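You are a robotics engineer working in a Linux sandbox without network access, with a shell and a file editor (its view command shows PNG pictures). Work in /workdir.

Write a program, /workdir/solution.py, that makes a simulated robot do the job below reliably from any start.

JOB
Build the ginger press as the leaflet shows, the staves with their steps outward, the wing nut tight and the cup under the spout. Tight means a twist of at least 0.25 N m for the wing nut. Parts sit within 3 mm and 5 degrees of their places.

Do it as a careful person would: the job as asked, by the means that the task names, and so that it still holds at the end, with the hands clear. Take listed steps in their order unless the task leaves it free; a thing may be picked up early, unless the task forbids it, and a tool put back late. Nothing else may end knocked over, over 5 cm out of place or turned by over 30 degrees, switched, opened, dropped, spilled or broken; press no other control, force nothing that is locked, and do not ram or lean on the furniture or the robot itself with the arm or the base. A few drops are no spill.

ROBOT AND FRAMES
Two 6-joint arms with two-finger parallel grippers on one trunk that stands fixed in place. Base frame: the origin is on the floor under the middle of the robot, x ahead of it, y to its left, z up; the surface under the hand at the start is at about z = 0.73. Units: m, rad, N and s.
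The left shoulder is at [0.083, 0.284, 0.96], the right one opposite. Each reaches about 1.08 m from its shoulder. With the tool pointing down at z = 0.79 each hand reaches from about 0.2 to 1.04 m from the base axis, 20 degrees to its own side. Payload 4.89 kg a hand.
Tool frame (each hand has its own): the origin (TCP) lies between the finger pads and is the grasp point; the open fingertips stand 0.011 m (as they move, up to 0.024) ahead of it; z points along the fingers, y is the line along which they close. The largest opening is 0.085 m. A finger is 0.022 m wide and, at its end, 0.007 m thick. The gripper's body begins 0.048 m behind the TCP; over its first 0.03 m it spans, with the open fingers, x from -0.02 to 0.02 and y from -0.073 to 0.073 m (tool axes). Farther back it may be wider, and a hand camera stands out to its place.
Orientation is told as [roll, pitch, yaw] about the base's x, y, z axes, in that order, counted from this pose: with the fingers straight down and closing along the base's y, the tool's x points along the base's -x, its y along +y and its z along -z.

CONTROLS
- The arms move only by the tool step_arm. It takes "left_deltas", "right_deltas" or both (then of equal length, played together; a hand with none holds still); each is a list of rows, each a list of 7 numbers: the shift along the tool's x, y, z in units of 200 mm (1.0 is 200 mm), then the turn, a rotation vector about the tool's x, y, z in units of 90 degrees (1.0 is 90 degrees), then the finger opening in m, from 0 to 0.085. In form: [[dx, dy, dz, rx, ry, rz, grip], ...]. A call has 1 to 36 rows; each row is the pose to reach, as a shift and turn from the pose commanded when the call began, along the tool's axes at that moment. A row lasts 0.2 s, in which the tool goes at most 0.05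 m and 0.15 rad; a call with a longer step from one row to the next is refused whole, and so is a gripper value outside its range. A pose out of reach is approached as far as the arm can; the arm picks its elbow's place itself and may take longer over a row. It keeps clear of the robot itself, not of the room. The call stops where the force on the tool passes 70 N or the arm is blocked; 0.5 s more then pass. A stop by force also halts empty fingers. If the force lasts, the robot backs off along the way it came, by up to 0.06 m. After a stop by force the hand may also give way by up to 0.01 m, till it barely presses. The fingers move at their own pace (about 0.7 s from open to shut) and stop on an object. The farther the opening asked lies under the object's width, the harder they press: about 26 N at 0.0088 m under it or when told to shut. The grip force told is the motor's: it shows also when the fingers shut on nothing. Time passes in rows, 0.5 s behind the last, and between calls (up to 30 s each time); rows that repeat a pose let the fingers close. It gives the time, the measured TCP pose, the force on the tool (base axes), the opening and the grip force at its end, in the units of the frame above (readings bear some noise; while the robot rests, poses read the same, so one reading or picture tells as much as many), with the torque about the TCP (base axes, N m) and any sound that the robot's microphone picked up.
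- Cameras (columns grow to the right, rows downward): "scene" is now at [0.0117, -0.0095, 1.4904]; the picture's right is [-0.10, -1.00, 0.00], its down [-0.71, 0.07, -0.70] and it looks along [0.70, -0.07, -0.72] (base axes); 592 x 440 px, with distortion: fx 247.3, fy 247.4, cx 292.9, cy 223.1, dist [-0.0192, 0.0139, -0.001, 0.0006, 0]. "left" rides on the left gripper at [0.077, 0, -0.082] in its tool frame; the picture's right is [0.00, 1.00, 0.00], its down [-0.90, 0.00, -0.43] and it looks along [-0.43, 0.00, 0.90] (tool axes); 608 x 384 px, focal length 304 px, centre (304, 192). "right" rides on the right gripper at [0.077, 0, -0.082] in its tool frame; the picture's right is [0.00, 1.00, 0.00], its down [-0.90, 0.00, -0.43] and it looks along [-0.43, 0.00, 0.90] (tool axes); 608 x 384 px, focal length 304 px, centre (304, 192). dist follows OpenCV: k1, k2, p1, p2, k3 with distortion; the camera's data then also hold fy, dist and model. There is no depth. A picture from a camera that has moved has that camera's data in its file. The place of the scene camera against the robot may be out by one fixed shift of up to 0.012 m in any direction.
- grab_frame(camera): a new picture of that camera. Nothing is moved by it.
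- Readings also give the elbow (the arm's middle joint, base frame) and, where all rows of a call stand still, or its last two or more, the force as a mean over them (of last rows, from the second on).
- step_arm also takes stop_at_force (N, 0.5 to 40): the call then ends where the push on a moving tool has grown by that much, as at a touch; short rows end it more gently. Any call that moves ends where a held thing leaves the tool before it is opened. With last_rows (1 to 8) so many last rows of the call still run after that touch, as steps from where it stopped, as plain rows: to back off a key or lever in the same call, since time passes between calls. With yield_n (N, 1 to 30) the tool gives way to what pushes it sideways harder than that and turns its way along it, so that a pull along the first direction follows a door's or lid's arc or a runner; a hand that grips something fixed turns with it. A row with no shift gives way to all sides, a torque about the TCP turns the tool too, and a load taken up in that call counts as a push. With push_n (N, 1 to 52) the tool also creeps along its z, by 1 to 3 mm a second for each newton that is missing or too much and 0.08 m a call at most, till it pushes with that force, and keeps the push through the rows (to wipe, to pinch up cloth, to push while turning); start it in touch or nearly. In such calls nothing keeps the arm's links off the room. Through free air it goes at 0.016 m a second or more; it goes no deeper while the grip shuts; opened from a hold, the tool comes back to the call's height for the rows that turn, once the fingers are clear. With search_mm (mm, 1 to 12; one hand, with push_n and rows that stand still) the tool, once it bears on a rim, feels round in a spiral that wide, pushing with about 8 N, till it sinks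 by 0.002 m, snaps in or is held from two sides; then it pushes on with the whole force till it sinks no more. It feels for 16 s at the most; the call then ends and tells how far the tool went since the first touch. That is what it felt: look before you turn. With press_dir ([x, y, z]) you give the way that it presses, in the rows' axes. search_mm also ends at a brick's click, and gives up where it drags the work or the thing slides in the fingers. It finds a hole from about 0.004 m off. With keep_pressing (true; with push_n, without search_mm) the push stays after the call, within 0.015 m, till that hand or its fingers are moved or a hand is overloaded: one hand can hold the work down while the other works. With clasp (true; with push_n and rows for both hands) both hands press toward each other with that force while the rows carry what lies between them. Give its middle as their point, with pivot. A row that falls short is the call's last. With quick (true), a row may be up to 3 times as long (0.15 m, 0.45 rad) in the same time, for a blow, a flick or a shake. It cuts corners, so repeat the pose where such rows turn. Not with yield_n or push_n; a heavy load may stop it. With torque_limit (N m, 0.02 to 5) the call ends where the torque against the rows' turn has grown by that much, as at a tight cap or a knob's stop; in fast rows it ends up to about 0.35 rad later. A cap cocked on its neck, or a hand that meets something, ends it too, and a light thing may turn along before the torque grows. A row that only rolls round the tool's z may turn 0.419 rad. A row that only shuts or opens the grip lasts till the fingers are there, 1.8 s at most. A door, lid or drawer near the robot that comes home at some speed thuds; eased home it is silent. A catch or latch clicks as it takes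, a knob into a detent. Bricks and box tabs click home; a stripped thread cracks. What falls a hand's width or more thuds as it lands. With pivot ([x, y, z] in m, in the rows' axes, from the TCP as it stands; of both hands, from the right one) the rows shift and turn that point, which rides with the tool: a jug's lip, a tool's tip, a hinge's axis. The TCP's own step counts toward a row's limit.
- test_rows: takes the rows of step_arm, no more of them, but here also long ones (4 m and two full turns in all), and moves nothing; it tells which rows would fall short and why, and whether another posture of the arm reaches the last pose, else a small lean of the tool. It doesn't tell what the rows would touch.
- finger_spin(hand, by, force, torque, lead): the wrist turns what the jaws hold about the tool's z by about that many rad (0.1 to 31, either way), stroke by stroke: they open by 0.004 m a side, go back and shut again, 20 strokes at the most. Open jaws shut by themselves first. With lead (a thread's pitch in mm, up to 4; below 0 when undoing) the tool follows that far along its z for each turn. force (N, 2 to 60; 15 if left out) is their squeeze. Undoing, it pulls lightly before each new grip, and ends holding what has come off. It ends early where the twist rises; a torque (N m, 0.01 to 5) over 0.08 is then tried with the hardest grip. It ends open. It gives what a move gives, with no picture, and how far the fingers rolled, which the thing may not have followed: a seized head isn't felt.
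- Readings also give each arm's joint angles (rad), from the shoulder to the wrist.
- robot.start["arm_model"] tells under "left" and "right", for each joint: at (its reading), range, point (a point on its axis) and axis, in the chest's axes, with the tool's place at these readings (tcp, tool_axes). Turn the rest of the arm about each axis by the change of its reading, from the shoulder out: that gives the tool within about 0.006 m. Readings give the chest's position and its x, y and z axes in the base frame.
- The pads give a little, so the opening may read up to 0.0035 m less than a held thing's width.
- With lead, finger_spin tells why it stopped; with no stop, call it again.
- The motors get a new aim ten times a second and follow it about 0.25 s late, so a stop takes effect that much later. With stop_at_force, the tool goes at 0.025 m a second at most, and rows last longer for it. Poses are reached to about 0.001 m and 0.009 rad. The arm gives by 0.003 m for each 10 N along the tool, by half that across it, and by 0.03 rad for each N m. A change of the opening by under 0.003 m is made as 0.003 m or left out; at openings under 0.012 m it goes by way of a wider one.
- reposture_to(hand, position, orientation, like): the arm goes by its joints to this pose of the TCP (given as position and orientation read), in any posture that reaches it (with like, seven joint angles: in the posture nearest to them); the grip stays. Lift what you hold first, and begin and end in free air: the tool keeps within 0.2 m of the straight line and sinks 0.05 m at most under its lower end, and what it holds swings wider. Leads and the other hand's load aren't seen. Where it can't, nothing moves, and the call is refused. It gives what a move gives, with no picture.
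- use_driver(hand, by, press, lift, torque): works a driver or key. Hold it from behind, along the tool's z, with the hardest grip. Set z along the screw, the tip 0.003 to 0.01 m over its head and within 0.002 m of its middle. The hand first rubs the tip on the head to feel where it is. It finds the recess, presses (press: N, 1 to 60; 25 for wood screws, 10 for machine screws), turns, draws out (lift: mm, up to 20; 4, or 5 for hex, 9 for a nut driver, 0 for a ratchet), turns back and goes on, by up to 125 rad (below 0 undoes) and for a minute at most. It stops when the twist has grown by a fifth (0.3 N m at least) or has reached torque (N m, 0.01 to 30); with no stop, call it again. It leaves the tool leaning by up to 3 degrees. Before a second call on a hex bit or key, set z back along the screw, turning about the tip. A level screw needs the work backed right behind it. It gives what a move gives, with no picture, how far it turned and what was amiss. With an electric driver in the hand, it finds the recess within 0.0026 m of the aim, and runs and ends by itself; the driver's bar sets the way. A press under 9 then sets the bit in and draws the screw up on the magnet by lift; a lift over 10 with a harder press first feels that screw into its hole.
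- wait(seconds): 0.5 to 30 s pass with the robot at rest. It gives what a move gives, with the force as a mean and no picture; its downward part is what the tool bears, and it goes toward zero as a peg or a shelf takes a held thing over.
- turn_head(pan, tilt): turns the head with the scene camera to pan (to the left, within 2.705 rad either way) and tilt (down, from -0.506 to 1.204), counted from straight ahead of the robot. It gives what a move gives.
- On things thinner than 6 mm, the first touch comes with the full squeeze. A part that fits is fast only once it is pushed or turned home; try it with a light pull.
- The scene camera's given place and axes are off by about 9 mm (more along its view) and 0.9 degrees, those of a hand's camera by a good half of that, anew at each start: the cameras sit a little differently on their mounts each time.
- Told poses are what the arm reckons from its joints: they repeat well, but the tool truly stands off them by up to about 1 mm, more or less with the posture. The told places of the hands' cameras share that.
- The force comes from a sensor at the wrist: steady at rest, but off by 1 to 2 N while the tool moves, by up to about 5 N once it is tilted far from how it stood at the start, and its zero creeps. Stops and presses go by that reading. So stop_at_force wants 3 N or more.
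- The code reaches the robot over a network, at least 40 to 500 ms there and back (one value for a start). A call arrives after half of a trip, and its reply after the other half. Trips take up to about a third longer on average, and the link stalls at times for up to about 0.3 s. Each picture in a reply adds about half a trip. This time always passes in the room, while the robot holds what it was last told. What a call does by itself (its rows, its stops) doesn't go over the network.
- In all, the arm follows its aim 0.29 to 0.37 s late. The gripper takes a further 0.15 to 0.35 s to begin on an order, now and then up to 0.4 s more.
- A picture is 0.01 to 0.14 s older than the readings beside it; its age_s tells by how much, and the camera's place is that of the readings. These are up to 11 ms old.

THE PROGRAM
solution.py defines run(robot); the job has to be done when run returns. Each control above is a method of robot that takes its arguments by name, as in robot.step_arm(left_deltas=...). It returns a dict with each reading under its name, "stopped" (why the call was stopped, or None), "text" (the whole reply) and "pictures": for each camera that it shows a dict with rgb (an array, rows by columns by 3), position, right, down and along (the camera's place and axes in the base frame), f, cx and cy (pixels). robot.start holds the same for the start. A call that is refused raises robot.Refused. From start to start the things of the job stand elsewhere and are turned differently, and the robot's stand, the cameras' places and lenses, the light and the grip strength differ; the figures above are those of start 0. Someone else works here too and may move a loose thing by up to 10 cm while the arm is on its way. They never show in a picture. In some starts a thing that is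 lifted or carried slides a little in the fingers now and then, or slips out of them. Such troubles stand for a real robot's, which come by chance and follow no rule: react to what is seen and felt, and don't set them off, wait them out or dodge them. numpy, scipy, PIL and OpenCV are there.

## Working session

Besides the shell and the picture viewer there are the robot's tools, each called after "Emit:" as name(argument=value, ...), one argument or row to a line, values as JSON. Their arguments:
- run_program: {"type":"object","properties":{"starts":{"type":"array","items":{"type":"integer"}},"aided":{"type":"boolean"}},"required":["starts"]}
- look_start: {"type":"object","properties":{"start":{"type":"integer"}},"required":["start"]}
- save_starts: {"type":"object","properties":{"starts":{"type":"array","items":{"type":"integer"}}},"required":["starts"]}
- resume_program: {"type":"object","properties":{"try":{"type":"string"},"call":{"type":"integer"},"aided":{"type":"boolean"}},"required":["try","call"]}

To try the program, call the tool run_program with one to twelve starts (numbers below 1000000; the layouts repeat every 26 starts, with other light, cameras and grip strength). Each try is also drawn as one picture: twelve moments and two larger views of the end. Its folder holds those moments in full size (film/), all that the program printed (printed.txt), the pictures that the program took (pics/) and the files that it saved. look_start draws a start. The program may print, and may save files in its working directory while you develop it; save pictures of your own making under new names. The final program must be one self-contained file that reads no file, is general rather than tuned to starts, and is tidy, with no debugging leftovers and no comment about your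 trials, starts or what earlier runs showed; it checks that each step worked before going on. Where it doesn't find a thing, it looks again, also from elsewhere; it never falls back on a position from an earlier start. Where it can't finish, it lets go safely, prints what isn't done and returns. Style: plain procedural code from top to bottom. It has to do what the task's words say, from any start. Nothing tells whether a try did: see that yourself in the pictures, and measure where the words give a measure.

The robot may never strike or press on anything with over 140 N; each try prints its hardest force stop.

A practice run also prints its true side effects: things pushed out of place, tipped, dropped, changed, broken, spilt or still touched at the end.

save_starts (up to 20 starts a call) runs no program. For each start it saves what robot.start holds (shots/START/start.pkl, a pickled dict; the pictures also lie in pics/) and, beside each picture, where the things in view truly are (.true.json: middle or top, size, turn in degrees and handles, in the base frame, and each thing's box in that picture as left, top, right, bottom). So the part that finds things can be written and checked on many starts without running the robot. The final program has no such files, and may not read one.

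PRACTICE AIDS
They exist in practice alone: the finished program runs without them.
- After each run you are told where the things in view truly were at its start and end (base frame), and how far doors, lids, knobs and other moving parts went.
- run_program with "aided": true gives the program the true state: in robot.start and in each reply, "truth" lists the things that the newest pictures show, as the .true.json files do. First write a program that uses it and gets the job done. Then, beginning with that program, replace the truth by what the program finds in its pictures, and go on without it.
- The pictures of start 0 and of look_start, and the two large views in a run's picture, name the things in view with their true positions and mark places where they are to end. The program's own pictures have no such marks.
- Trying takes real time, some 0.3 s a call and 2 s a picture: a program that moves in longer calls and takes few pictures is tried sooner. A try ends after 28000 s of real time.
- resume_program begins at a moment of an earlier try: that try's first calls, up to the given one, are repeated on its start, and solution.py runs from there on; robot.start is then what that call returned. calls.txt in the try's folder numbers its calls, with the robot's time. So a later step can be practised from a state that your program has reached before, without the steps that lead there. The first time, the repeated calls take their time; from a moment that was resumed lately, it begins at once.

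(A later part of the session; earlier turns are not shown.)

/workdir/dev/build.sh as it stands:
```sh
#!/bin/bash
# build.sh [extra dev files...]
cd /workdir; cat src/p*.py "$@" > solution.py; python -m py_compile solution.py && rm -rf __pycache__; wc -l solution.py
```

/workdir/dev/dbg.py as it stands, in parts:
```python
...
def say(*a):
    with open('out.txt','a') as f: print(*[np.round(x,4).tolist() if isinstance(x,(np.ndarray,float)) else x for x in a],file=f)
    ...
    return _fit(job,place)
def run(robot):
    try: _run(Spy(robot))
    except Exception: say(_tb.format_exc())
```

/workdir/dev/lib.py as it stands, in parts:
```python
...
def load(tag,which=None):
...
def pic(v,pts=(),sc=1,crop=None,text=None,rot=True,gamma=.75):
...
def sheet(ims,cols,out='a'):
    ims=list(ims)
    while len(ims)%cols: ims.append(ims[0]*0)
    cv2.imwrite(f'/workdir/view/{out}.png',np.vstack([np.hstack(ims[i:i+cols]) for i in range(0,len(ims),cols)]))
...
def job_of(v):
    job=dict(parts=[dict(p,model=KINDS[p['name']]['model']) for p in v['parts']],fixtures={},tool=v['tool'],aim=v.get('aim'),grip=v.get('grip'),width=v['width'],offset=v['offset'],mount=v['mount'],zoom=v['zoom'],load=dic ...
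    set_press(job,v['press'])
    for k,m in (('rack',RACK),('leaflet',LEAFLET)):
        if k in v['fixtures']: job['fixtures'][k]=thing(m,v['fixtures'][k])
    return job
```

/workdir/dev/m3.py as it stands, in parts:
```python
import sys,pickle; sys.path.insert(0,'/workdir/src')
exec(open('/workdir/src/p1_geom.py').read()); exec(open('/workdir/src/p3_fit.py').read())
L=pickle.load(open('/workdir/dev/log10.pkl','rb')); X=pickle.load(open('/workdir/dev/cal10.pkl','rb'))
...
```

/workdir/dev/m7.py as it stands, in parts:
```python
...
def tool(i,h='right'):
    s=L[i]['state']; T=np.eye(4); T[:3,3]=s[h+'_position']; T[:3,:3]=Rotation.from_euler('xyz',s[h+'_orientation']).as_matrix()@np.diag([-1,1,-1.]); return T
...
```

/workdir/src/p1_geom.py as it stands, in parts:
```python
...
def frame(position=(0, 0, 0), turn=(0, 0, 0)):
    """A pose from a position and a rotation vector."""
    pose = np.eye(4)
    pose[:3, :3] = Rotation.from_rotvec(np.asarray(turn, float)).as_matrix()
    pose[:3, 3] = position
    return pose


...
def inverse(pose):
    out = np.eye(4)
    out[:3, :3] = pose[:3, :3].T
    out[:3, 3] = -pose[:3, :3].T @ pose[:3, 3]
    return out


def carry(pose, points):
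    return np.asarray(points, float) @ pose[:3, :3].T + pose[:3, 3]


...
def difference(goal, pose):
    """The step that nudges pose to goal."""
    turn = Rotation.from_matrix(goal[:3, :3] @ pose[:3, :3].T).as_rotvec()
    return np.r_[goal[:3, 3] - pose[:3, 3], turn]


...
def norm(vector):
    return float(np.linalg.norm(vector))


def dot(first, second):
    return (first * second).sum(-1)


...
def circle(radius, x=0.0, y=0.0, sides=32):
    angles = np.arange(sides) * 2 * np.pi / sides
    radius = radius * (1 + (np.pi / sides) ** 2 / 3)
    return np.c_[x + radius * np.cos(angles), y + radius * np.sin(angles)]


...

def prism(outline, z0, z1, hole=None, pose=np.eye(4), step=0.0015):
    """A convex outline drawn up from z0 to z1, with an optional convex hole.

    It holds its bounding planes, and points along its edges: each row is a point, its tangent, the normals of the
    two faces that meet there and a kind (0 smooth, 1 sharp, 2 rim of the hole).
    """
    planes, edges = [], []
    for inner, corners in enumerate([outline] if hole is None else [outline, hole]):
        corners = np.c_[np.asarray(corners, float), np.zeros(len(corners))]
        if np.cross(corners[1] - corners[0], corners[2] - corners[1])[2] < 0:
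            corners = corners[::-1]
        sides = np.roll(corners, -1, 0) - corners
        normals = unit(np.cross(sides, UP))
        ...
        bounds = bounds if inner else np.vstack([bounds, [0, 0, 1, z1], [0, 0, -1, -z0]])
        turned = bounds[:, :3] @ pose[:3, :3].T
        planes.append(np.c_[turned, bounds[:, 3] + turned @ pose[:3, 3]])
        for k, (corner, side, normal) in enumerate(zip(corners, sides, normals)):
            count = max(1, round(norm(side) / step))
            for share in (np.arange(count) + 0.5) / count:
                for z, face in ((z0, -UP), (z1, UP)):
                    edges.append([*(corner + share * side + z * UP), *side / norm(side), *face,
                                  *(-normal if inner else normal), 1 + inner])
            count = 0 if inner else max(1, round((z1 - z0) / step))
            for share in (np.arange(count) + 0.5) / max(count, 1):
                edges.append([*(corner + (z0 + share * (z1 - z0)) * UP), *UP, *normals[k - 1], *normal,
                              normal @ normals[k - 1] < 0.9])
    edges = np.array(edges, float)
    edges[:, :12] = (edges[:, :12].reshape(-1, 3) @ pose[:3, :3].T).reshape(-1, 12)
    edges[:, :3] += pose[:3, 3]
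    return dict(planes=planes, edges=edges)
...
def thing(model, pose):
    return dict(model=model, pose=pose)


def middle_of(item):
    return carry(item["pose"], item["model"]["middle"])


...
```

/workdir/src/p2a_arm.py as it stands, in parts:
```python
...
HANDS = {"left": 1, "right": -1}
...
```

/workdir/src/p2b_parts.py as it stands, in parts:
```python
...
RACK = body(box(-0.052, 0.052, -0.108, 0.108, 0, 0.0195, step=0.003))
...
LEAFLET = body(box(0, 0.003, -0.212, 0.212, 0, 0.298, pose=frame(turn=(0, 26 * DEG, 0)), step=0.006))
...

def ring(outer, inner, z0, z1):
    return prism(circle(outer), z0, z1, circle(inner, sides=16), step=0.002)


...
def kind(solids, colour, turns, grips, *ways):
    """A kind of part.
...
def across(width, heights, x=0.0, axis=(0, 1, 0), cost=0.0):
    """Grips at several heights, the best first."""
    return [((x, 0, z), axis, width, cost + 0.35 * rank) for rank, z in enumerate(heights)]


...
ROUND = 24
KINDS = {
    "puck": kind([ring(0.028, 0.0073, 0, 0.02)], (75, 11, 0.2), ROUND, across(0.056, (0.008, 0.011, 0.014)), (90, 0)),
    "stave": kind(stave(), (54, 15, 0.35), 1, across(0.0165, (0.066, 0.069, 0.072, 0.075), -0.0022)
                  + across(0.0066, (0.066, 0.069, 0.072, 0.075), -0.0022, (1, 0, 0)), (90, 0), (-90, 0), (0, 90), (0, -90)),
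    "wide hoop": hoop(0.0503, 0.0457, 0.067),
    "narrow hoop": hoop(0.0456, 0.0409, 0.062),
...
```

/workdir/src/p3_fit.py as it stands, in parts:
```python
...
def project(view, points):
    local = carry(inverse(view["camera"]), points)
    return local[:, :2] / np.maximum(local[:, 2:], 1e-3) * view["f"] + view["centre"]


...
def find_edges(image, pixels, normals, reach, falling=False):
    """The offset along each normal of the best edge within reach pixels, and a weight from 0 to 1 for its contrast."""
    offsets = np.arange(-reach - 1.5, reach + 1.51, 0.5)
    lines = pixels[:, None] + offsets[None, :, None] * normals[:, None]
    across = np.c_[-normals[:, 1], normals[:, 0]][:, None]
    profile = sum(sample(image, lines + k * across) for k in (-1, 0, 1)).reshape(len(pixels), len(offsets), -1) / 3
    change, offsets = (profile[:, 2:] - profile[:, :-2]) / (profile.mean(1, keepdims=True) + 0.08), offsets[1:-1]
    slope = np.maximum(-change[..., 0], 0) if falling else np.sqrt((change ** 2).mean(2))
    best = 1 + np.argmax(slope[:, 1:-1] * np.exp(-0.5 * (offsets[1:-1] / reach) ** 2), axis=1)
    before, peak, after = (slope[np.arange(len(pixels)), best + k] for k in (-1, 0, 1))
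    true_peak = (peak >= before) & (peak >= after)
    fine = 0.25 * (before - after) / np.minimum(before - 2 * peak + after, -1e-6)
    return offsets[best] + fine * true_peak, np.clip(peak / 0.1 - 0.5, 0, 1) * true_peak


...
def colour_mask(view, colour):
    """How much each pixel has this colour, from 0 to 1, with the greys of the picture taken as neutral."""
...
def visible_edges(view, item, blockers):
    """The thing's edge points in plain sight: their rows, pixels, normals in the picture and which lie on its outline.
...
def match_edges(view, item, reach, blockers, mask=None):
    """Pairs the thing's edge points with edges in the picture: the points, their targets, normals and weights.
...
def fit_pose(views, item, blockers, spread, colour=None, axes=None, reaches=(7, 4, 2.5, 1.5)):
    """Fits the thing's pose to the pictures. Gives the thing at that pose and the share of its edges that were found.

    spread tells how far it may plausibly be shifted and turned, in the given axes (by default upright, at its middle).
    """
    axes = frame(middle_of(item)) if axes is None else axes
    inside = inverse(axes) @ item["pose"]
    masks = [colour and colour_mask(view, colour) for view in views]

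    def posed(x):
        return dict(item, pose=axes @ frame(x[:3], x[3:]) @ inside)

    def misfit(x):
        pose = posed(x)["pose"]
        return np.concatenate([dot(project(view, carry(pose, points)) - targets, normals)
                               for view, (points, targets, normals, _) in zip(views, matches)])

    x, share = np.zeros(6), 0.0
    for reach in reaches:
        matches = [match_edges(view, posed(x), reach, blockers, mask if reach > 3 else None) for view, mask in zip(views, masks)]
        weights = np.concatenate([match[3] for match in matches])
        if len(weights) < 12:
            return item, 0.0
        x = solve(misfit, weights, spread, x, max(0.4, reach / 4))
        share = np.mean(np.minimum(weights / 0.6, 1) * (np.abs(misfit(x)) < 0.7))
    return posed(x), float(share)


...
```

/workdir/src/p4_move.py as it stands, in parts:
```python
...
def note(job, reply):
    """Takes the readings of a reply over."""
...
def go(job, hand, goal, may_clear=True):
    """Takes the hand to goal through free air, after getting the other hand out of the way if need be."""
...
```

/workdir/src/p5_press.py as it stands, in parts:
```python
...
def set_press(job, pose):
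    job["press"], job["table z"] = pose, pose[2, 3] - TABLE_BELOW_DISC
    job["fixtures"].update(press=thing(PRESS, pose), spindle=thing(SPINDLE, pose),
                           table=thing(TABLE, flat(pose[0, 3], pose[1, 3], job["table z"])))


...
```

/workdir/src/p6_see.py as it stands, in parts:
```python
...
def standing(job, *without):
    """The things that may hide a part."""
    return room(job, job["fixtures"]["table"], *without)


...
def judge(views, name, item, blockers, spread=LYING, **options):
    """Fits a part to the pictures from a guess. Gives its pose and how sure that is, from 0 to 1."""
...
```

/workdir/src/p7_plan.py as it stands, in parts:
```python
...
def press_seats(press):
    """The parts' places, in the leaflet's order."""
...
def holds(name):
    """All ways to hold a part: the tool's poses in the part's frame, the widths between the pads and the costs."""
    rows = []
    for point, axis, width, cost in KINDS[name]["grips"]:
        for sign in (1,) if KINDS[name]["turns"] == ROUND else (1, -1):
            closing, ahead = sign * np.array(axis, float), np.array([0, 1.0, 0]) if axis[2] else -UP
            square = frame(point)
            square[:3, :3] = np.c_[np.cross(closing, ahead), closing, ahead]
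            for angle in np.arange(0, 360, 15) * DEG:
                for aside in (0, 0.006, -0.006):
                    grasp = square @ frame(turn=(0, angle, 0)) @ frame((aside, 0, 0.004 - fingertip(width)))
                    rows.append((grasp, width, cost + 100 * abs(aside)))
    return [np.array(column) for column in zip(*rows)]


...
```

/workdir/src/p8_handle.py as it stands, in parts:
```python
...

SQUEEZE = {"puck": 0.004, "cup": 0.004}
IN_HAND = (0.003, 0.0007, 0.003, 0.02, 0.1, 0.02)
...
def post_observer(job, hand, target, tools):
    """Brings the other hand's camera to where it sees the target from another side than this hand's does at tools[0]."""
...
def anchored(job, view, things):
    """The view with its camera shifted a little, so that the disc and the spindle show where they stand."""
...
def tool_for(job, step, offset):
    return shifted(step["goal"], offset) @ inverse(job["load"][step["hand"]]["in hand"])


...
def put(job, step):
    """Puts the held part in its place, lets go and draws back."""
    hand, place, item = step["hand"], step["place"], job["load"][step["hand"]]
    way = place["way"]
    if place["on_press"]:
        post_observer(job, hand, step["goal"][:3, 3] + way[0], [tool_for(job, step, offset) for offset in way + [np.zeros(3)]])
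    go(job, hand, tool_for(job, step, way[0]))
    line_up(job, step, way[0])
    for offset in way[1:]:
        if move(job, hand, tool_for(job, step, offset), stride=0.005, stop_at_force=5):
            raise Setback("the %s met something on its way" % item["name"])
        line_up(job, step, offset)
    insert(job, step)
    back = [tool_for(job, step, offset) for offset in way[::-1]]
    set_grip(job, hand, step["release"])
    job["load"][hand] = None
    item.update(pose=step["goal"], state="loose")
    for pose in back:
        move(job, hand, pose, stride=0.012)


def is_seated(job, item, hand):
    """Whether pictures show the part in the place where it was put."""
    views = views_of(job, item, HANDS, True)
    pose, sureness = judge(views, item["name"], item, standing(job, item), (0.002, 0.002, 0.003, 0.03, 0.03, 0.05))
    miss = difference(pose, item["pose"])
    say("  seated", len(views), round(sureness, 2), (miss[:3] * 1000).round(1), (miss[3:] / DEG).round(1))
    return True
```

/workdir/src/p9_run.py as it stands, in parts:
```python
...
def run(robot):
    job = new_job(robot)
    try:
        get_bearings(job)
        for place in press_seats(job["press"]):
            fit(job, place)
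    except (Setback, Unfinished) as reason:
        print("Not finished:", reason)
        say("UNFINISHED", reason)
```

```bash
cd /workdir; grep -v "^    v" runs/012_start10/out.txt | cut -c1-170; echo; cat runs/012_start3/out.txt | cut -c1-170
```

```text
puck t=103 call 47 press r c=2.06 w=56.0 at [0, 0, 14] lean 30/30 up0 sp 61/164 roll 3/-4 op 74.0 drop 1.5 rel 74.0
  seen puck 0.71 [-0.2, -0.2, -0.6] [-0.0, 0.2, 0.2]
  grip 56.0 58.0 24.3 [-0.9, 0.2, 1.3] [0.2, -0.0, -0.3]
    anchor left [-0.2, -0.1, -0.3] 373
    anchor right [-0.2, -0.0, -0.1] 290
  in hand 2 0.57 [-2.2, -0.9, -0.4] [-0.8, 5.0, 0.5] foot [0.4, -0.5, 1.3]
    anchor left [-0.2, -0.1, -0.3] 385
    anchor right [-0.0, 0.0, 0.2] 260
  in hand 2 0.55 [0.2, 0.2, 0.3] [0.2, 0.1, -0.2] foot [-0.0, 0.1, -0.3]
  entry [0.0, 0.0, 0.0] off [-0.1, -0.3, 103.6] False [-1.2, -0.5, 0.7]
  down 1.9 False [-0.9, -0.6, 0.6]
    anchor left [-0.2, -0.3, -0.5] 305
    anchor right [-0.1, 0.1, 0.2] 247
  seated 2 0.76 [-1.4, 1.3, -2.0] [-0.1, 0.1, 0.1]
puck t=171 call 71 press r c=2.16 w=56.0 at [0, 0, 14] lean 30/30 up0 sp 417/163 roll 2/-4 op 74.0 drop 1.5 rel 74.0
  seen puck 0.64 [-0.8, -0.0, -0.6] [0.0, 0.2, -0.4]
  grip 56.0 57.6 20.6 [-1.2, 0.0, 1.3] [0.2, -0.2, 0.2]
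    anchor left [-0.2, -0.1, -0.3] 285
    anchor right [-0.1, 0.0, 0.2] 241
  in hand 2 0.53 [-2.2, -0.8, 0.3] [-0.4, 6.0, 0.2] foot [0.5, -0.6, 0.8]
    anchor left [-0.2, -0.1, -0.3] 288
    anchor right [-0.1, 0.1, 0.3] 213
  in hand 2 0.58 [0.8, 0.2, 0.0] [-0.2, -0.8, -0.0] foot [-0.5, 0.1, -0.4]
  entry [0.0, 0.0, 0.0] off [0.5, 0.0, 83.9] False [-1.1, -0.3, 1.3]
  down 2.2 False [-1.4, -0.2, 0.9]
    anchor left [-0.2, -0.3, -0.5] 279
    anchor right [-0.1, -0.1, 0.1] 200
  seated 2 0.67 [0.3, 0.7, -2.0] [-0.2, 0.1, -0.8]
stave t=209 call 93 press l c=1.84 w=16.5 at [-2, 0, 66] lean 15/15 up0 sp 349/65 roll 1/-15 op 27.5 drop 1.5 rel 34.5
  seen stave 0.93 [-1.1, -0.0, -0.1] [-0.0, 0.0, 0.5]
  grip 16.5 16.3 41.4 [0.2, -0.2, 0.6] [0.1, -0.0, 0.4]
    anchor left [0.2, 0.0, -0.0] 218
    anchor right [-0.1, 0.1, 0.1] 254
  in hand 2 0.82 [-0.1, 0.3, 0.4] [0.4, -0.7, -0.7] foot [0.7, -1.0, -0.3]
  entry [0.0, 0.0, 0.0] off [0.2, -0.3, 8.3] False [0.2, -0.4, 0.4]
  down 1.8 False [0.4, -0.1, 0.0]
    anchor left [0.1, -0.0, -0.0] 225
    anchor right [-0.2, 0.1, 0.1] 228
  seated 2 0.78 [1.2, -0.8, -1.5] [-0.7, -1.1, -2.5]
stave t=250 call 114 press l c=3.19 w=6.6 at [-2, 5, 66] lean 30/30 up0 sp 300/62 roll -97/-77 op 24.6 drop 1.5 rel 12.6
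  seen stave 0.83 [0.0, 0.3, 0.0] [0.0, 0.1, -0.5]
  grip 6.6 6.5 41.2 [-0.2, -0.4, 0.4] [0.3, -0.3, 0.3]
    anchor left [-0.2, -0.0, -0.2] 212
    anchor right [-0.1, 0.1, 0.1] 221
  in hand 2 0.82 [-0.5, -0.1, -0.5] [-0.1, 0.1, -0.4] foot [-0.2, -0.0, 0.6]
  entry [0.0, 0.0, 0.0] off [-0.2, -0.0, 8.0] False [0.2, -0.7, 0.2]
  down 1.5 False [-0.2, -0.5, -0.2]
    anchor left [-0.2, -0.1, -0.1] 195
    anchor right [-0.2, 0.1, 0.1] 225
  seated 2 0.8 [0.4, 0.5, -1.2] [0.3, -0.7, 1.1]
stave t=288 call 134 press r c=3.02 w=6.6 at [-2, -5, 66] lean 30/30 up0 sp 111/176 roll 48/0 op 24.6 drop 1.5 rel 12.6
  seen stave 0.85 [-0.1, -0.8, 0.0] [-0.0, -0.0, -0.1]
  grip 6.6 6.5 40.9 [-0.5, 0.3, 0.2] [-0.5, 0.4, 0.2]
  no observer
    anchor right [-0.1, -0.1, 0.1] 215
  in hand 1 0.87 [1.9, 0.3, -0.1] [0.4, -2.3, -0.1] foot [1.1, 0.1, -0.5]
  entry [0.0, 0.0, 0.0] off [0.7, 0.6, 8.8] False [1.8, -0.1, 1.8]
  down 1.4 False [1.6, -0.1, 2.3]
    anchor right [0.1, -0.2, 0.1] 207
  seated 1 0.84 [-0.8, 0.2, -0.6] [0.1, -0.1, -0.2]
stave t=327 call 153 press l c=3.19 w=6.6 at [-2, 5, 66] lean 30/30 up0 sp 290/138 roll -115/-37 op 24.6 drop 1.5 rel 12.6
  seen stave 0.8 [0.2, 2.4, -0.1] [-0.0, -0.0, 0.0]
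  grip 6.6 6.5 41.2 [-0.3, -0.6, 0.7] [0.2, -0.2, -0.1]
    anchor left [-0.0, -0.1, -0.0] 196
    anchor right [-0.0, 0.3, 0.0] 214
  in hand 2 0.78 [-1.7, 0.3, 1.8] [-0.0, -0.1, -0.0] foot [1.7, -1.9, -0.7]
  entry [0.0, 0.0, 0.0] off [0.3, 0.4, 8.1] False [0.4, 0.0, 0.1]
  down 1.7 False [0.1, 0.2, 0.4]
    anchor left [-0.0, -0.1, -0.0] 194
    anchor right [-0.1, 0.2, 0.1] 217
  seated 2 0.81 [0.1, 0.6, -1.2] [0.3, -0.1, 0.4]
stave t=368 call 174 press l c=2.60 w=16.5 at [-2, 0, 75] lean 0/0 up0 sp 293/34 roll -5/89 op 34.5 drop 10.5 rel 34.5
  seen stave 0.88 [-0.7, 0.0, -0.1] [-0.0, -0.0, 0.5]
  grip 16.5 16.3 41.8 [0.0, -0.7, 0.0] [0.4, -0.0, -0.6]
    anchor left [-0.1, 0.2, -0.2] 253
    anchor right [-0.1, 0.3, 0.3] 201
  in hand 2 0.8 [-0.6, 0.2, 0.9] [0.9, -0.7, -0.8] foot [1.4, 1.1, -0.9]
  entry [0.0, 0.0, 0.0] off [0.2, -0.0, 10.7] False [0.5, -0.2, 0.9]
    anchor left [-0.2, 0.3, -0.2] 254
    anchor right [-0.1, 0.3, 0.4] 203
  seated 2 0.85 [-0.2, 0.4, -0.8] [0.4, -0.0, 1.1]
stave t=404 call 195 press r c=2.55 w=16.5 at [-2, 0, 75] lean 0/0 up0 sp 32/58 roll -37/-125 op 34.5 drop 10.5 rel 34.5
  seen stave 0.9 [-0.8, 0.1, -0.0] [-0.1, 0.0, -0.2]
  grip 16.5 16.3 41.4 [0.0, 0.8, 0.3] [-0.3, 0.3, 0.1]
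  no observer
    anchor right [-0.1, 0.0, -0.1] 249
  in hand 1 0.83 [-0.3, -0.1, 0.4] [0.6, -0.9, -0.1] foot [-1.3, -1.2, -0.4]
  entry [0.0, 0.0, 0.0] off [-0.0, -0.0, 10.8] False [-0.5, 0.4, -0.3]
    anchor right [0.0, -0.1, -0.1] 231
  seated 1 0.87 [0.3, 0.4, -1.3] [0.2, -0.2, -0.4]
stave t=449 call 214 press l c=2.31 w=16.5 at [-2, 0, 75] lean 0/0 up0 sp 224/54 roll 1/126 op 34.5 drop 10.5 rel 34.5
  seen stave 0.92 [-0.8, -0.0, -0.1] [-0.1, -0.0, 0.3]
  grip 16.5 16.3 42.2 [0.0, -0.6, 0.7] [-0.1, -0.3, -0.4]
    anchor left [-0.4, 0.1, -0.2] 208
    anchor right [-0.2, 0.2, 0.1] 191
  in hand 2 0.84 [-1.9, -0.3, -0.3] [0.6, 0.0, 0.8] foot [0.4, 2.2, 0.3]
  entry [0.0, 0.0, 0.0] off [-0.4, 0.4, 10.4] False [1.1, -0.7, 0.5]
    anchor left [-0.2, -0.0, -0.0] 211
    anchor right [-0.2, 0.2, 0.1] 184
  seated 2 0.86 [-0.2, 0.6, -1.4] [0.7, -0.1, 0.9]
stave t=491 call 235 press l c=2.57 w=16.5 at [-2, 0, 75] lean 0/0 up0 sp 233/43 roll -1/-121 op 34.5 drop 10.5 rel 34.5
  seen stave 0.92 [-0.6, -0.0, 0.0] [-0.1, 0.0, 0.8]
  grip 16.5 16.3 41.3 [0.3, -0.4, 0.7] [0.3, -0.3, 0.3]
    anchor left [-0.0, 0.0, -0.2] 202
    anchor right [-0.1, -0.0, 0.2] 144
  in hand 2 0.82 [0.4, -0.4, 1.0] [0.1, -1.0, -0.4] foot [-1.1, -0.1, -1.0]
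  entry [0.0, 0.0, 0.0] off [-0.1, 0.0, 11.4] False [-0.3, -0.5, 1.8]
    anchor left [-0.3, -0.1, 0.0] 185
    anchor right [-0.2, 0.1, 0.2] 170
  seated 2 0.76 [-1.3, -0.9, -0.9] [-0.6, 1.1, 0.5]
stave t=530 call 255 press l c=3.20 w=6.6 at [-2, 5, 66] lean 30/30 up1 sp 236/80 roll 66/-98 op 24.6 drop 1.5 rel 12.6
  seen stave 0.93 [0.4, 0.1, -0.0] [0.1, -0.1, -0.5]
  grip 6.6 6.5 41.1 [0.1, 0.3, 0.1] [0.0, 0.3, 0.2]
    anchor left [0.2, 0.2, 0.2] 165
    anchor right [-0.1, 0.2, 0.0] 144
  in hand 2 0.87 [1.6, -0.6, 0.8] [-0.3, -0.2, 0.0] foot [0.7, 1.5, 0.1]
  entry [0.0, 0.0, 0.0] off [0.4, -0.0, 7.8] False [0.1, -1.4, 0.1]
  down 1.5 False [0.4, -1.3, 0.5]
    anchor left [0.0, -0.2, 0.3] 158
    anchor right [-0.0, 0.2, 0.0] 142
  seated 2 0.8 [2.6, -2.7, -0.8] [-1.6, -1.8, -2.0]
stave t=585 call 278 press l c=2.12 w=16.5 at [-2, 0, 75] lean 0/0 up0 sp 238/59 roll -5/-159 op 34.5 drop 10.5 rel 34.5
  seen stave 0.92 [-0.8, -0.2, -0.0] [-0.1, -0.0, 0.5]
  grip 16.5 16.3 41.6 [-0.1, -0.3, 0.5] [0.1, -0.4, 0.0]
    anchor left [-0.1, 0.1, -0.2] 172
    anchor right [-0.1, 0.2, 0.1] 132
  in hand 2 0.81 [-0.6, -0.9, 0.5] [0.2, -0.4, 0.4] foot [-1.1, 1.3, -0.5]
  entry [0.0, 0.0, 0.0] off [0.3, 0.3, 10.1] False [0.3, -0.5, 0.6]
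    anchor left [-0.4, 0.1, 0.7] 158
    anchor right [-0.0, 0.2, 0.0] 132
  seated 2 0.69 [0.1, -0.3, 0.0] [-0.0, 0.2, 0.8]
wide hoop t=623 call 298 press r c=1.38 w=9.0 at [63, 0, 9] lean 0/0 up0 sp 182/71 roll 61/74 op 27.0 drop 5.0 rel 27.0
  seen wide hoop 0.57 [0.1, 0.0, 0.2] [0.1, 0.0, 0.0]
  grip 9.0 10.1 41.8 [-0.7, 0.2, 0.2] [0.4, 0.3, 0.3]
  no observer
    anchor right [-0.1, 0.1, 0.2] 70
  in hand 1 0.0 [-0.0, -0.0, 0.6] [-0.0, 0.7, 0.1] foot [0.1, -0.1, -1.3]
SETBACK the wide hoop wasn't made out in the hand
UNFINISHED no recovery yet

puck t=100 call 45 press r c=2.01 w=56.0 at [0, 0, 14] lean 30/30 up0 sp 172/120 roll 0/-3 op 74.0 drop 1.5 rel 74.0
    v21 r call 47
  seen puck 0.57 [-1.5, 0.7, -0.4] [0.1, 0.1, 0.9]
  grip 56.0 58.0 14.0 [-0.6, 0.8, 0.8] [0.3, -0.4, -0.3]
    v22 l call 55
    anchor left [0.1, 0.2, -0.4] 374
    v23 r call 56
    anchor right [-0.2, -0.1, 0.2] 288
  in hand 2 0.51 [-1.7, -0.5, 0.3] [-1.0, 5.2, 0.7] foot [0.2, -0.1, 0.5]
    v24 l call 58
    anchor left [0.1, 0.2, -0.4] 386
    v25 r call 59
    anchor right [-0.2, 0.1, 0.2] 262
  in hand 2 0.56 [-0.5, -0.1, -0.1] [0.3, -1.6, -0.1] foot [0.8, -0.0, 0.5]
  entry [0.0, 0.0, 0.0] off [0.0, 0.5, 103.4] False [-1.0, 0.3, 0.5]
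  down 1.9 False [-0.4, 0.6, 1.6]
    v26 l call 67
    anchor left [0.2, 0.2, -0.5] 297
    v27 r call 68
    anchor right [-0.4, -0.0, 0.2] 255
  seated 2 0.7 [-0.5, 0.4, -2.0] [-0.0, 0.2, -0.7]
puck t=170 call 68 press r c=2.10 w=56.0 at [0, 0, 14] lean 30/30 up0 sp 157/119 roll 6/-3 op 74.0 drop 1.5 rel 74.0
    v28 r call 70
  seen puck 0.09 [-2.6, 0.8, 0.0] [-0.0, -0.0, 5.9]
SETBACK the puck isn't where it was
    v29 r call 72
puck t=178 call 72 press r c=2.07 w=56.0 at [0, 0, 14] lean 30/30 up0 sp 167/119 roll -1/-3 op 74.0 drop 1.5 rel 74.0
    v30 r call 74
  seen puck 0.37 [1.9, -0.1, 0.0] [-0.0, 0.0, -0.3]
SETBACK the puck isn't where it was
    v31 r call 76
puck t=185 call 76 press r c=2.06 w=56.0 at [0, 0, 14] lean 30/30 up0 sp 167/119 roll -2/-3 op 74.0 drop 1.5 rel 74.0
    v32 r call 78
  seen puck 0.35 [1.1, 0.1, -0.0] [0.0, -0.0, -1.7]
SETBACK the puck isn't where it was
    v33 r call 80
puck t=192 call 80 press r c=2.07 w=56.0 at [0, 0, 14] lean 30/30 up0 sp 164/119 roll -6/-3 op 74.0 drop 1.5 rel 74.0
    v34 r call 82
  seen puck 0.48 [2.0, -0.7, 0.1] [0.0, 0.0, 2.0]
  grip 56.0 57.3 12.0 [-0.8, 0.4, 0.7] [-0.0, -0.2, -0.5]
   # 88 step_arm STOP stopped in row 7 (right hand): the held thing left the tool; the commanded pose is now the measured one heard: thud
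SETBACK stopped in row 7 (right hand): the held thing left the tool; the commanded pose is now the measured one
UNFINISHED no recovery yet
```

View /workdir/runs/012_start10/film.png

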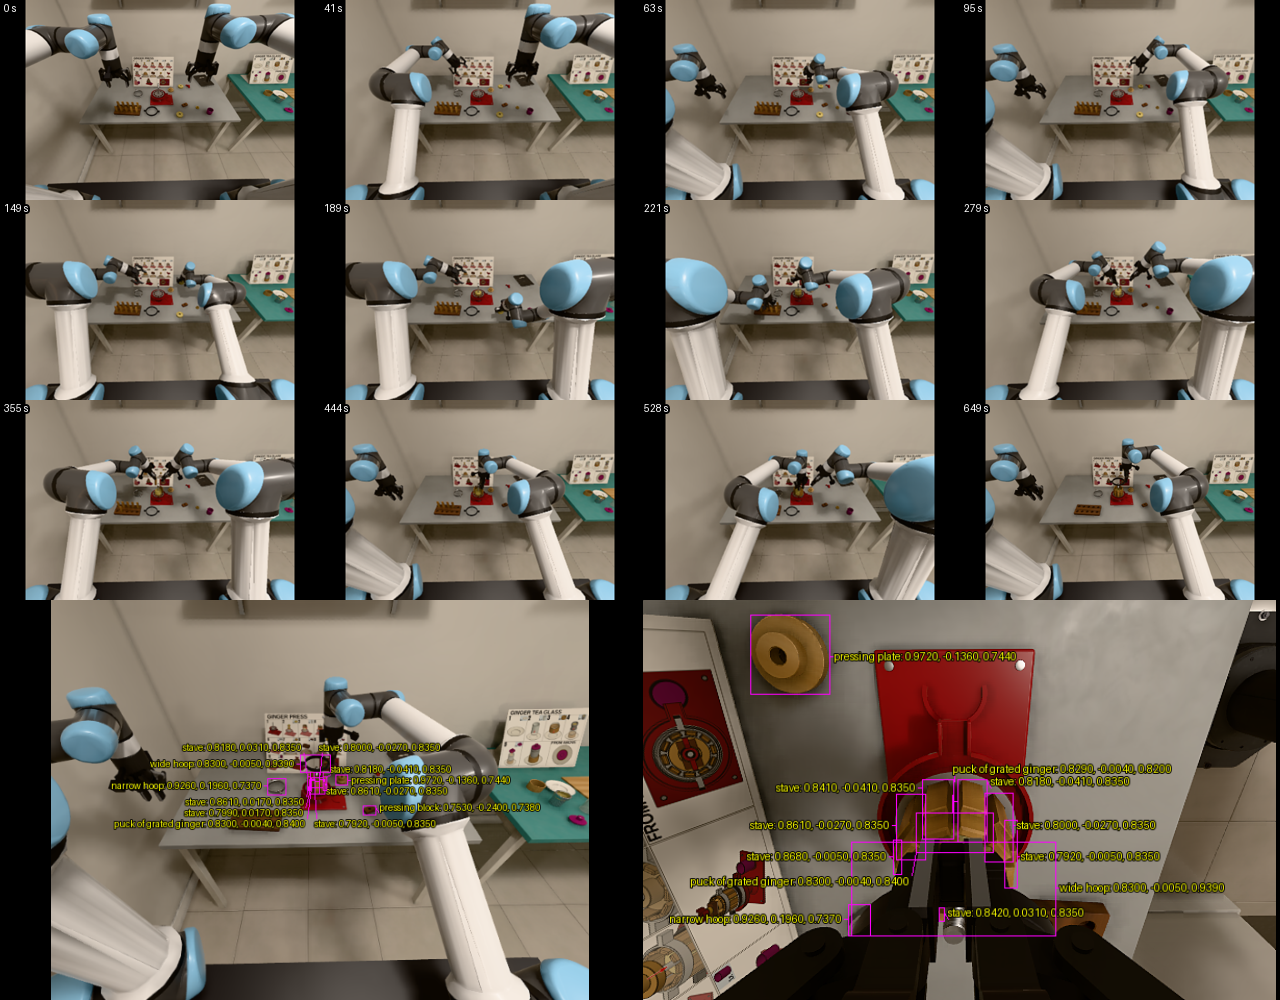

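```bash
cd /workdir; cat > dev/v.py <<'E'
# v.py TAG n,n,... [name] [zoom px]: views with the believed poses drawn
exec(open('/workdir/dev/lib.py').read())
tag=sys.argv[1]; ns=[int(x) for x in sys.argv[2].split(',')]; name=sys.argv[3] if len(sys.argv)>3 else None; W=int(sys.argv[4]) if len(sys.argv)>4 else 0
allv=load(tag,ns); ims=[]
for v in allv:
    job=job_of(v); items=[]
    for p in job['parts']:
        if p['pose'] is None or p['state']=='lost': continue
        if p['state']=='held':
            h=min(HANDS,key=lambda h:norm((v['tool'][h]@p['in hand'])[:3,3]-p['pose'][:3,3]))
            p['pose']=v['tool'][h]@p['in hand']
        if name in (None,'all',p['name']): items.append(p)
    pts=[visible_edges(v,p,[q for q in standing(job,p)])[1] for p in items] if name!='none' else []
    if W:
        held=[p for p in items if p['state']=='held'] or items
        c=min((project(v,middle_of(p)[None])[0] for p in held),key=lambda u:norm(u-(304,192)))
        ims.append(pic(v,pts,sc=450/W,crop=(*c,W,W)))
    else: ims.append(pic(v,pts))
sheet(ims,4 if W else 3)
E
python dev/v.py 012_start3 21,22,23,25,26,28,30,32 puck 200
```

```text
(no output)
```

View /workdir/view/a.png

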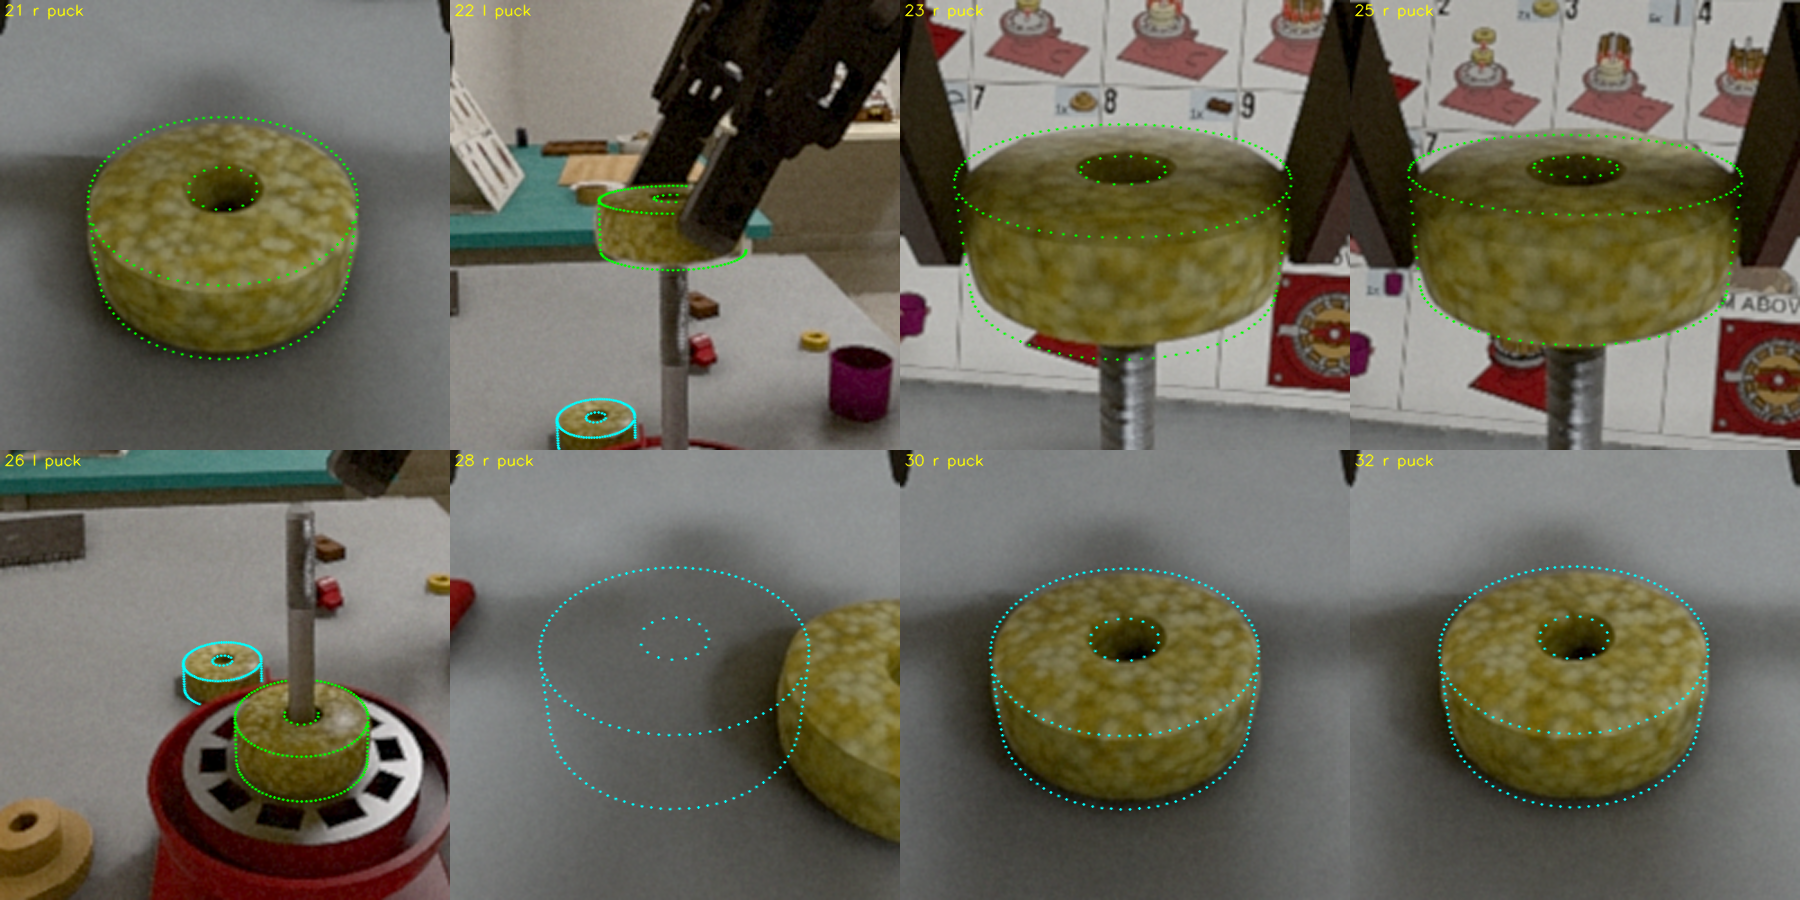

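View /workdir/runs/012_start3/film.png

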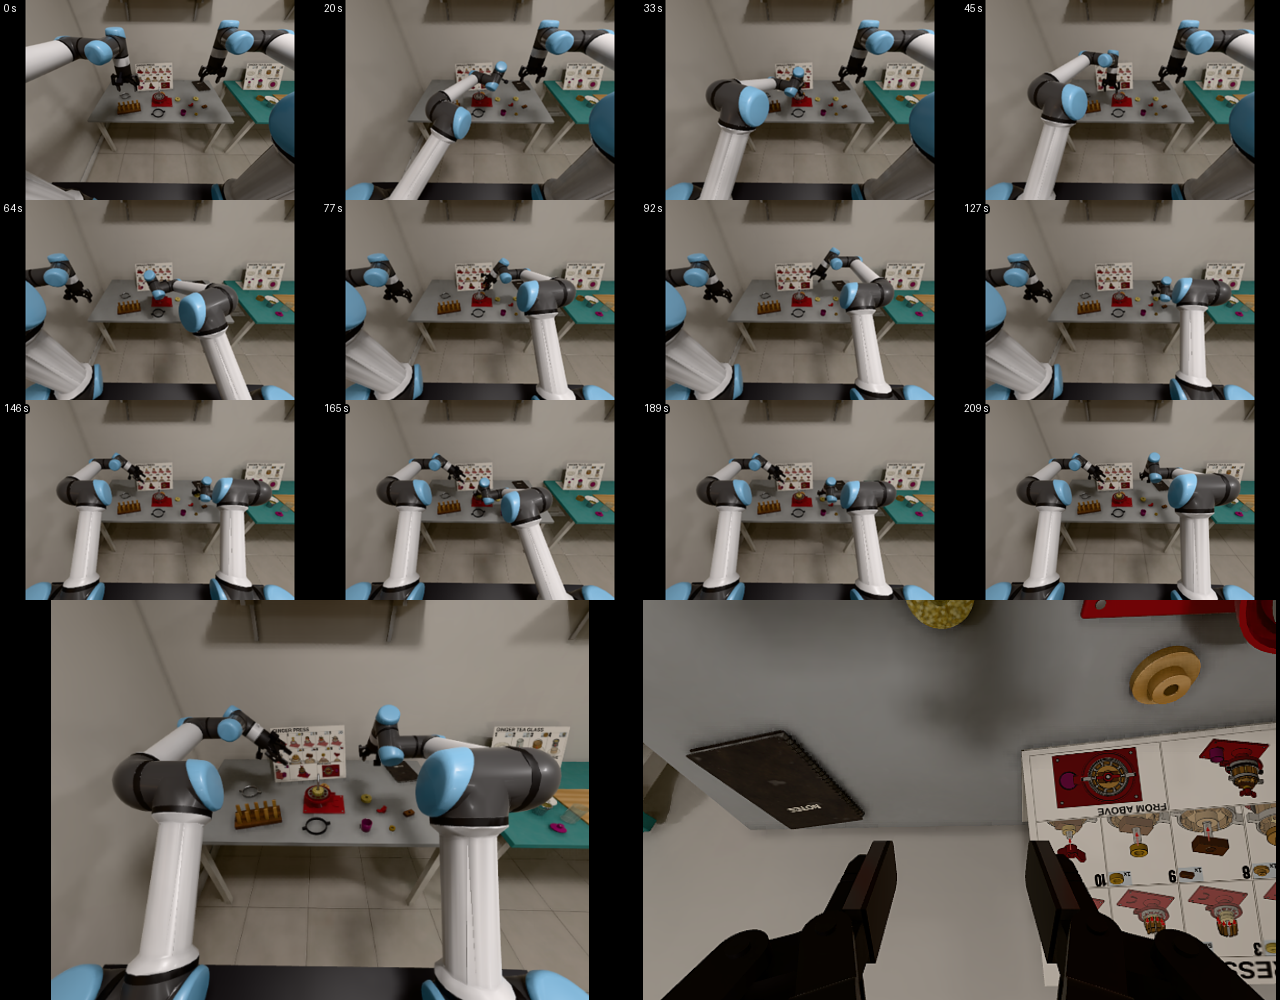

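```bash
cd /workdir
python - <<'E'
p='src/p1_geom.py'; s=open(p).read()
s=s.replace("def prism(outline, z0, z1, hole=None, pose=np.eye(4), step=0.0015):","def prism(outline, z0, z1, hole=None, pose=np.eye(4), step=0.0015, sharp=True):")
s=s.replace("two faces that meet there and a kind (0 smooth, 1 sharp, 2 rim of the hole).","two faces that meet there and whether the edge is sharp.")
s=s.replace("*(-normal if inner else normal), 1 + inner])","*(-normal if inner else normal), sharp or inner])")
open(p,'w').write(s)
p='src/p2b_parts.py'; s=open(p).read()
s=s.replace('''def ring(outer, inner, z0, z1):
    return prism(circle(outer), z0, z1, circle(inner, sides=16), step=0.002)''','''def ring(outer, inner, z0, z1, sharp=True):
    return prism(circle(outer), z0, z1, circle(inner, sides=16), step=0.002, sharp=sharp)''')
s=s.replace('''kind([ring(0.028, 0.0073, 0, 0.02)], (75, 11, 0.2), ROUND, across(0.056, (0.008, 0.011, 0.014)), (90, 0)),''','''kind([ring(0.0262, 0.008, 0, 0.0198, False), ring(0.028, 0.009, 0.0022, 0.0176, False)], (75, 11, 0.2), ROUND,
                 across(0.0575, (0.008, 0.011, 0.014)), (90, 0)),''')
open(p,'w').write(s)
p='src/p3_fit.py'; s=open(p).read()
s=s.replace('''    masks = [colour and colour_mask(view, colour) for view in views]
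''','''    masks = [colour and colour_mask(view, colour) for view in views]
    nearness = [max(1.0, 0.22 / norm(middle_of(item) - view["camera"][:3, 3])) for view in views]
''')
s=s.replace('''        return np.concatenate([dot(project(view, carry(pose, points)) - targets, normals)
                               for view, (points, targets, normals, _) in zip(views, matches)])

    x, share''','''        return np.concatenate([dot(project(view, carry(pose, points)) - targets, normals) / near
                               for view, near, (points, targets, normals, _) in zip(views, nearness, matches)])

    x, share''')
s=s.replace('''        matches = [match_edges(view, posed(x), reach, blockers, mask if reach > 3 else None) for view, mask in zip(views, masks)]''','''        matches = [match_edges(view, posed(x), reach * near, blockers, mask if reach > 3 else None)
                   for view, near, mask in zip(views, nearness, masks)]''')
s=s.replace("offsets = np.arange(-reach - 1.5, reach + 1.51, 0.5)","offsets = np.arange(-round(2 * reach) - 3, round(2 * reach) + 4) / 2")
open(p,'w').write(s)
p='src/p7_plan.py'; s=open(p).read()
s=s.replace('''                    rows.append((grasp, width, cost + 100 * abs(aside)))''','''                    behind_fingers = carry(inverse(grasp), KINDS[name]["model"]["middle"])[0] < -0.045
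                    rows.append((grasp, width, cost + 100 * abs(aside) + 1.0 * behind_fingers))''')
open(p,'w').write(s)
p='src/p8_handle.py'; s=open(p).read()
s=s.replace('SQUEEZE = {"puck": 0.004, "cup": 0.004}','SQUEEZE = {"puck": 0.007, "cup": 0.005}')
s=s.replace('''    if place["on_press"]:
        post_observer(job, hand, step["goal"][:3, 3] + way[0], [tool_for(job, step, offset) for offset in way + [np.zeros(3)]])
    go(job, hand, tool_for(job, step, way[0]))
''','''    go(job, hand, tool_for(job, step, way[0]))
    if place["on_press"]:
        post_observer(job, hand, step["goal"][:3, 3] + way[0], [tool_for(job, step, offset) for offset in way + [np.zeros(3)]])
''')
s=s.replace('''    miss = difference(pose, item["pose"])
    say("  seated"''','''    miss = difference(*(each @ frame(item["model"]["middle"]) for each in (pose, item["pose"])))
    say("  seated"''')
open(p,'w').write(s)
p='src/p9_run.py'; s=open(p).read()
s=s.replace('''        get_bearings(job)
        for place in press_seats(job["press"]):
''','''        get_bearings(job)
        for place in seats_left(job):
''').replace('''def run(robot):''','''def seats_left(job):
    return press_seats(job["press"])[sum(item["state"] == "fitted" for item in job["parts"]):]


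def run(robot):''')
open(p,'w').write(s)
E
cat > dev/mkresume.py <<'E'
import pickle,sys,glob,base64,zlib,numpy as np
d=sorted(glob.glob(f'/workdir/runs/*{sys.argv[1]}'))[-1]; S=[]
with open(d+'/states.pkl','rb') as f:
    while True:
        try: S.append(pickle.load(f))
        except EOFError: break
done=lambda s:sum(p['state']=='fitted' for p in s['parts'])
s=[s for s in S if done(s)==int(sys.argv[2])][0]
print(d,'call',s['call'],s['place'],s['clock'])
open('/workdir/dev/resume.py','w').write('''

import base64 as _b64, zlib as _zl
def get_bearings(job):
    s=_pk.loads(_zl.decompress(_b64.b64decode(%r)))
    job['robot'].n=s['call']
    job.update(parts=[dict(p,model=KINDS[p['name']]['model']) for p in s['parts']],offset=s['offset'],mount=s['mount'],zoom=s['zoom'],aim=s['aim'],grip=s['grip'])
    set_press(job,s['press']); job['bare spots']=s['bare']
    for k,m in (('rack',RACK),('leaflet',LEAFLET)): job['fixtures'][k]=thing(m,s['fixtures'][k])
    note(job,job['robot'].start)
'''%base64.b64encode(zlib.compress(pickle.dumps(s))).decode())
E
python dev/mkresume.py 012_start10 12; sed -n '294,300p' runs/012_start10/calls.txt | cut -c1-200; grep -A2 "^wide hoop" runs/012_start10/out.txt
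cat > dev/t12.py <<'E'
exec(open('/workdir/dev/lib.py').read())
for tag,ns in (('012_start3',[21,30,32,34]),):
  for v in load(tag,ns):
    job=job_of(v); it=min([p for p in job['parts'] if p['name']=='puck'],key=lambda p:norm(p['pose'][:3,3]-v['tool']['right'][:3,3]))
    pose,s=judge([v],'puck',it,standing(job,it)); print(v['n'],round(s,2),pose[:3,3].round(4))
for tag,ns in (('012_start3',[22,23]),('012_start3',[24,25])):
    vs=load(tag,ns); job=job_of(vs[0]); it=[p for p in job['parts'] if p['state']=='held'][0]; tool=vs[0]['tool']['right']; it['pose']=tool@it['in hand']
    vs=[anchored(job,v,standing(job)+[it]) for v in vs]
    pose,s=judge(vs,'puck',it,standing(job),IN_HAND,axes=tool); print(round(s,2),difference(pose,it['pose'])*[1e3,1e3,1e3,57,57,57])
E
python dev/t12.py
```

```text
/workdir/runs/012_start10 call 298 wide hoop 623.5
294 620.1 s step_arm
295 621.3 s wait
296 623.5 s step_arm
297 623.6 s grab_frame
298 623.8 s grab_frame
299 631.6 s step_arm
300 633.2 s step_arm
wide hoop t=623 call 298 press r c=1.38 w=9.0 at [63, 0, 9] lean 0/0 up0 sp 182/71 roll 61/74 op 27.0 drop 5.0 rel 27.0
    v82 r call 302
  seen wide hoop 0.57 [0.1, 0.0, 0.2] [0.1, 0.0, 0.0]
21 0.76 [ 0.9287 -0.396   0.7292]
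30 0.75 [ 0.9172 -0.2525  0.7295]
32 0.72 [ 0.9173 -0.2522  0.7295]
34 0.74 [ 0.9172 -0.2524  0.7294]
    anchor left [0.1, 0.3, -0.4] 377
    anchor right [-0.2, -0.1, 0.2] 291
0.74 [ 0.94916018 -0.37928004  0.31698098 -0.06630937  0.16022041 -0.24608268]
    anchor left [0.1, 0.2, -0.4] 389
    anchor right [-0.2, 0.1, 0.2] 262
0.75 [ 0.94348149 -0.29094102  0.0698014   0.3547498  -4.89585777  0.00893653]
```

```bash
cd /workdir; dev/build.sh dev/dbg.py dev/resume.py
```

```text
1694 solution.py
```

Emit:
resume_program(
  try="012_start10",
  call=298,
  aided=true,
)

```text
start 10: the program ran to its end; ended at 924 s after 154 calls; force stops 0; side effects: none; picture: runs/013_start10/film.png
truly, at the start (base frame, m): stave middle [0.68, 0.344, 0.774], turned -4.0 degrees; stave middle [0.677, 0.302, 0.774], turned -4.0 degrees; stave middle [0.674, 0.26, 0.774], turned -4.0 degrees; stave middle [0.671, 0.218, 0.774], turned -4.0 degrees; stave middle [0.668, 0.176, 0.774], turned -4.0 degrees; stave middle [0.735, 0.34, 0.774], turned -4.0 degrees; stave middle [0.732, 0.298, 0.774], turned -4.0 degrees; stave middle [0.729, 0.256, 0.774], turned -4.0 degrees; stave middle [0.726, 0.214, 0.774], turned -4.0 degrees; stave middle [0.723, 0.172, 0.774], turned -4.0 degrees; wide hoop middle [0.687, 0.054, 0.737], turned 175.0 degrees; narrow hoop middle [0.926, 0.196, 0.737], turned -62.0 degrees; puck of grated ginger middle [1.025, -0.245, 0.74], turned 105.0 degrees; puck of grated ginger middle [0.64, -0.177, 0.74], turned -6.0 degrees; pressing plate middle [0.972, -0.136, 0.744], turned -24.0 degrees; pressing block middle [0.753, -0.24, 0.738], turned 116.0 degrees
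truly, at the end (base frame, m): stave middle [0.861, 0.018, 0.835], turned 36.0 degrees; stave middle [0.842, 0.031, 0.835], turned 72.0 degrees; stave middle [0.841, -0.041, 0.835], turned -72.0 degrees; stave middle [0.799, 0.017, 0.835], turned 144.0 degrees; stave middle [0.792, -0.005, 0.835], turned 180.0 degrees; stave middle [0.8, -0.027, 0.835], turned -144.0 degrees; stave middle [0.818, 0.031, 0.835], turned 109.0 degrees; stave middle [0.818, -0.041, 0.835], turned -108.0 degrees; wide hoop middle [0.83, -0.006, 0.817], turned 0.0 degrees; narrow hoop middle [0.83, -0.005, 0.862], turned 180.0 degrees; puck of grated ginger middle [0.828, -0.004, 0.82], turned 114.0 degrees; puck of grated ginger middle [0.83, -0.004, 0.84], turned -3.0 degrees; pressing plate middle [0.831, -0.004, 0.864], turned -41.0 degrees; pressing block middle [0.83, -0.005, 0.886], turned -90.0 degrees; thrust ring middle [0.83, -0.005, 0.9], turned -115.0 degrees; juice cup middle [0.659, -0.431, 0.752], turned 65.0 degrees
the plate isn't where it was
Not finished: nut is next
```

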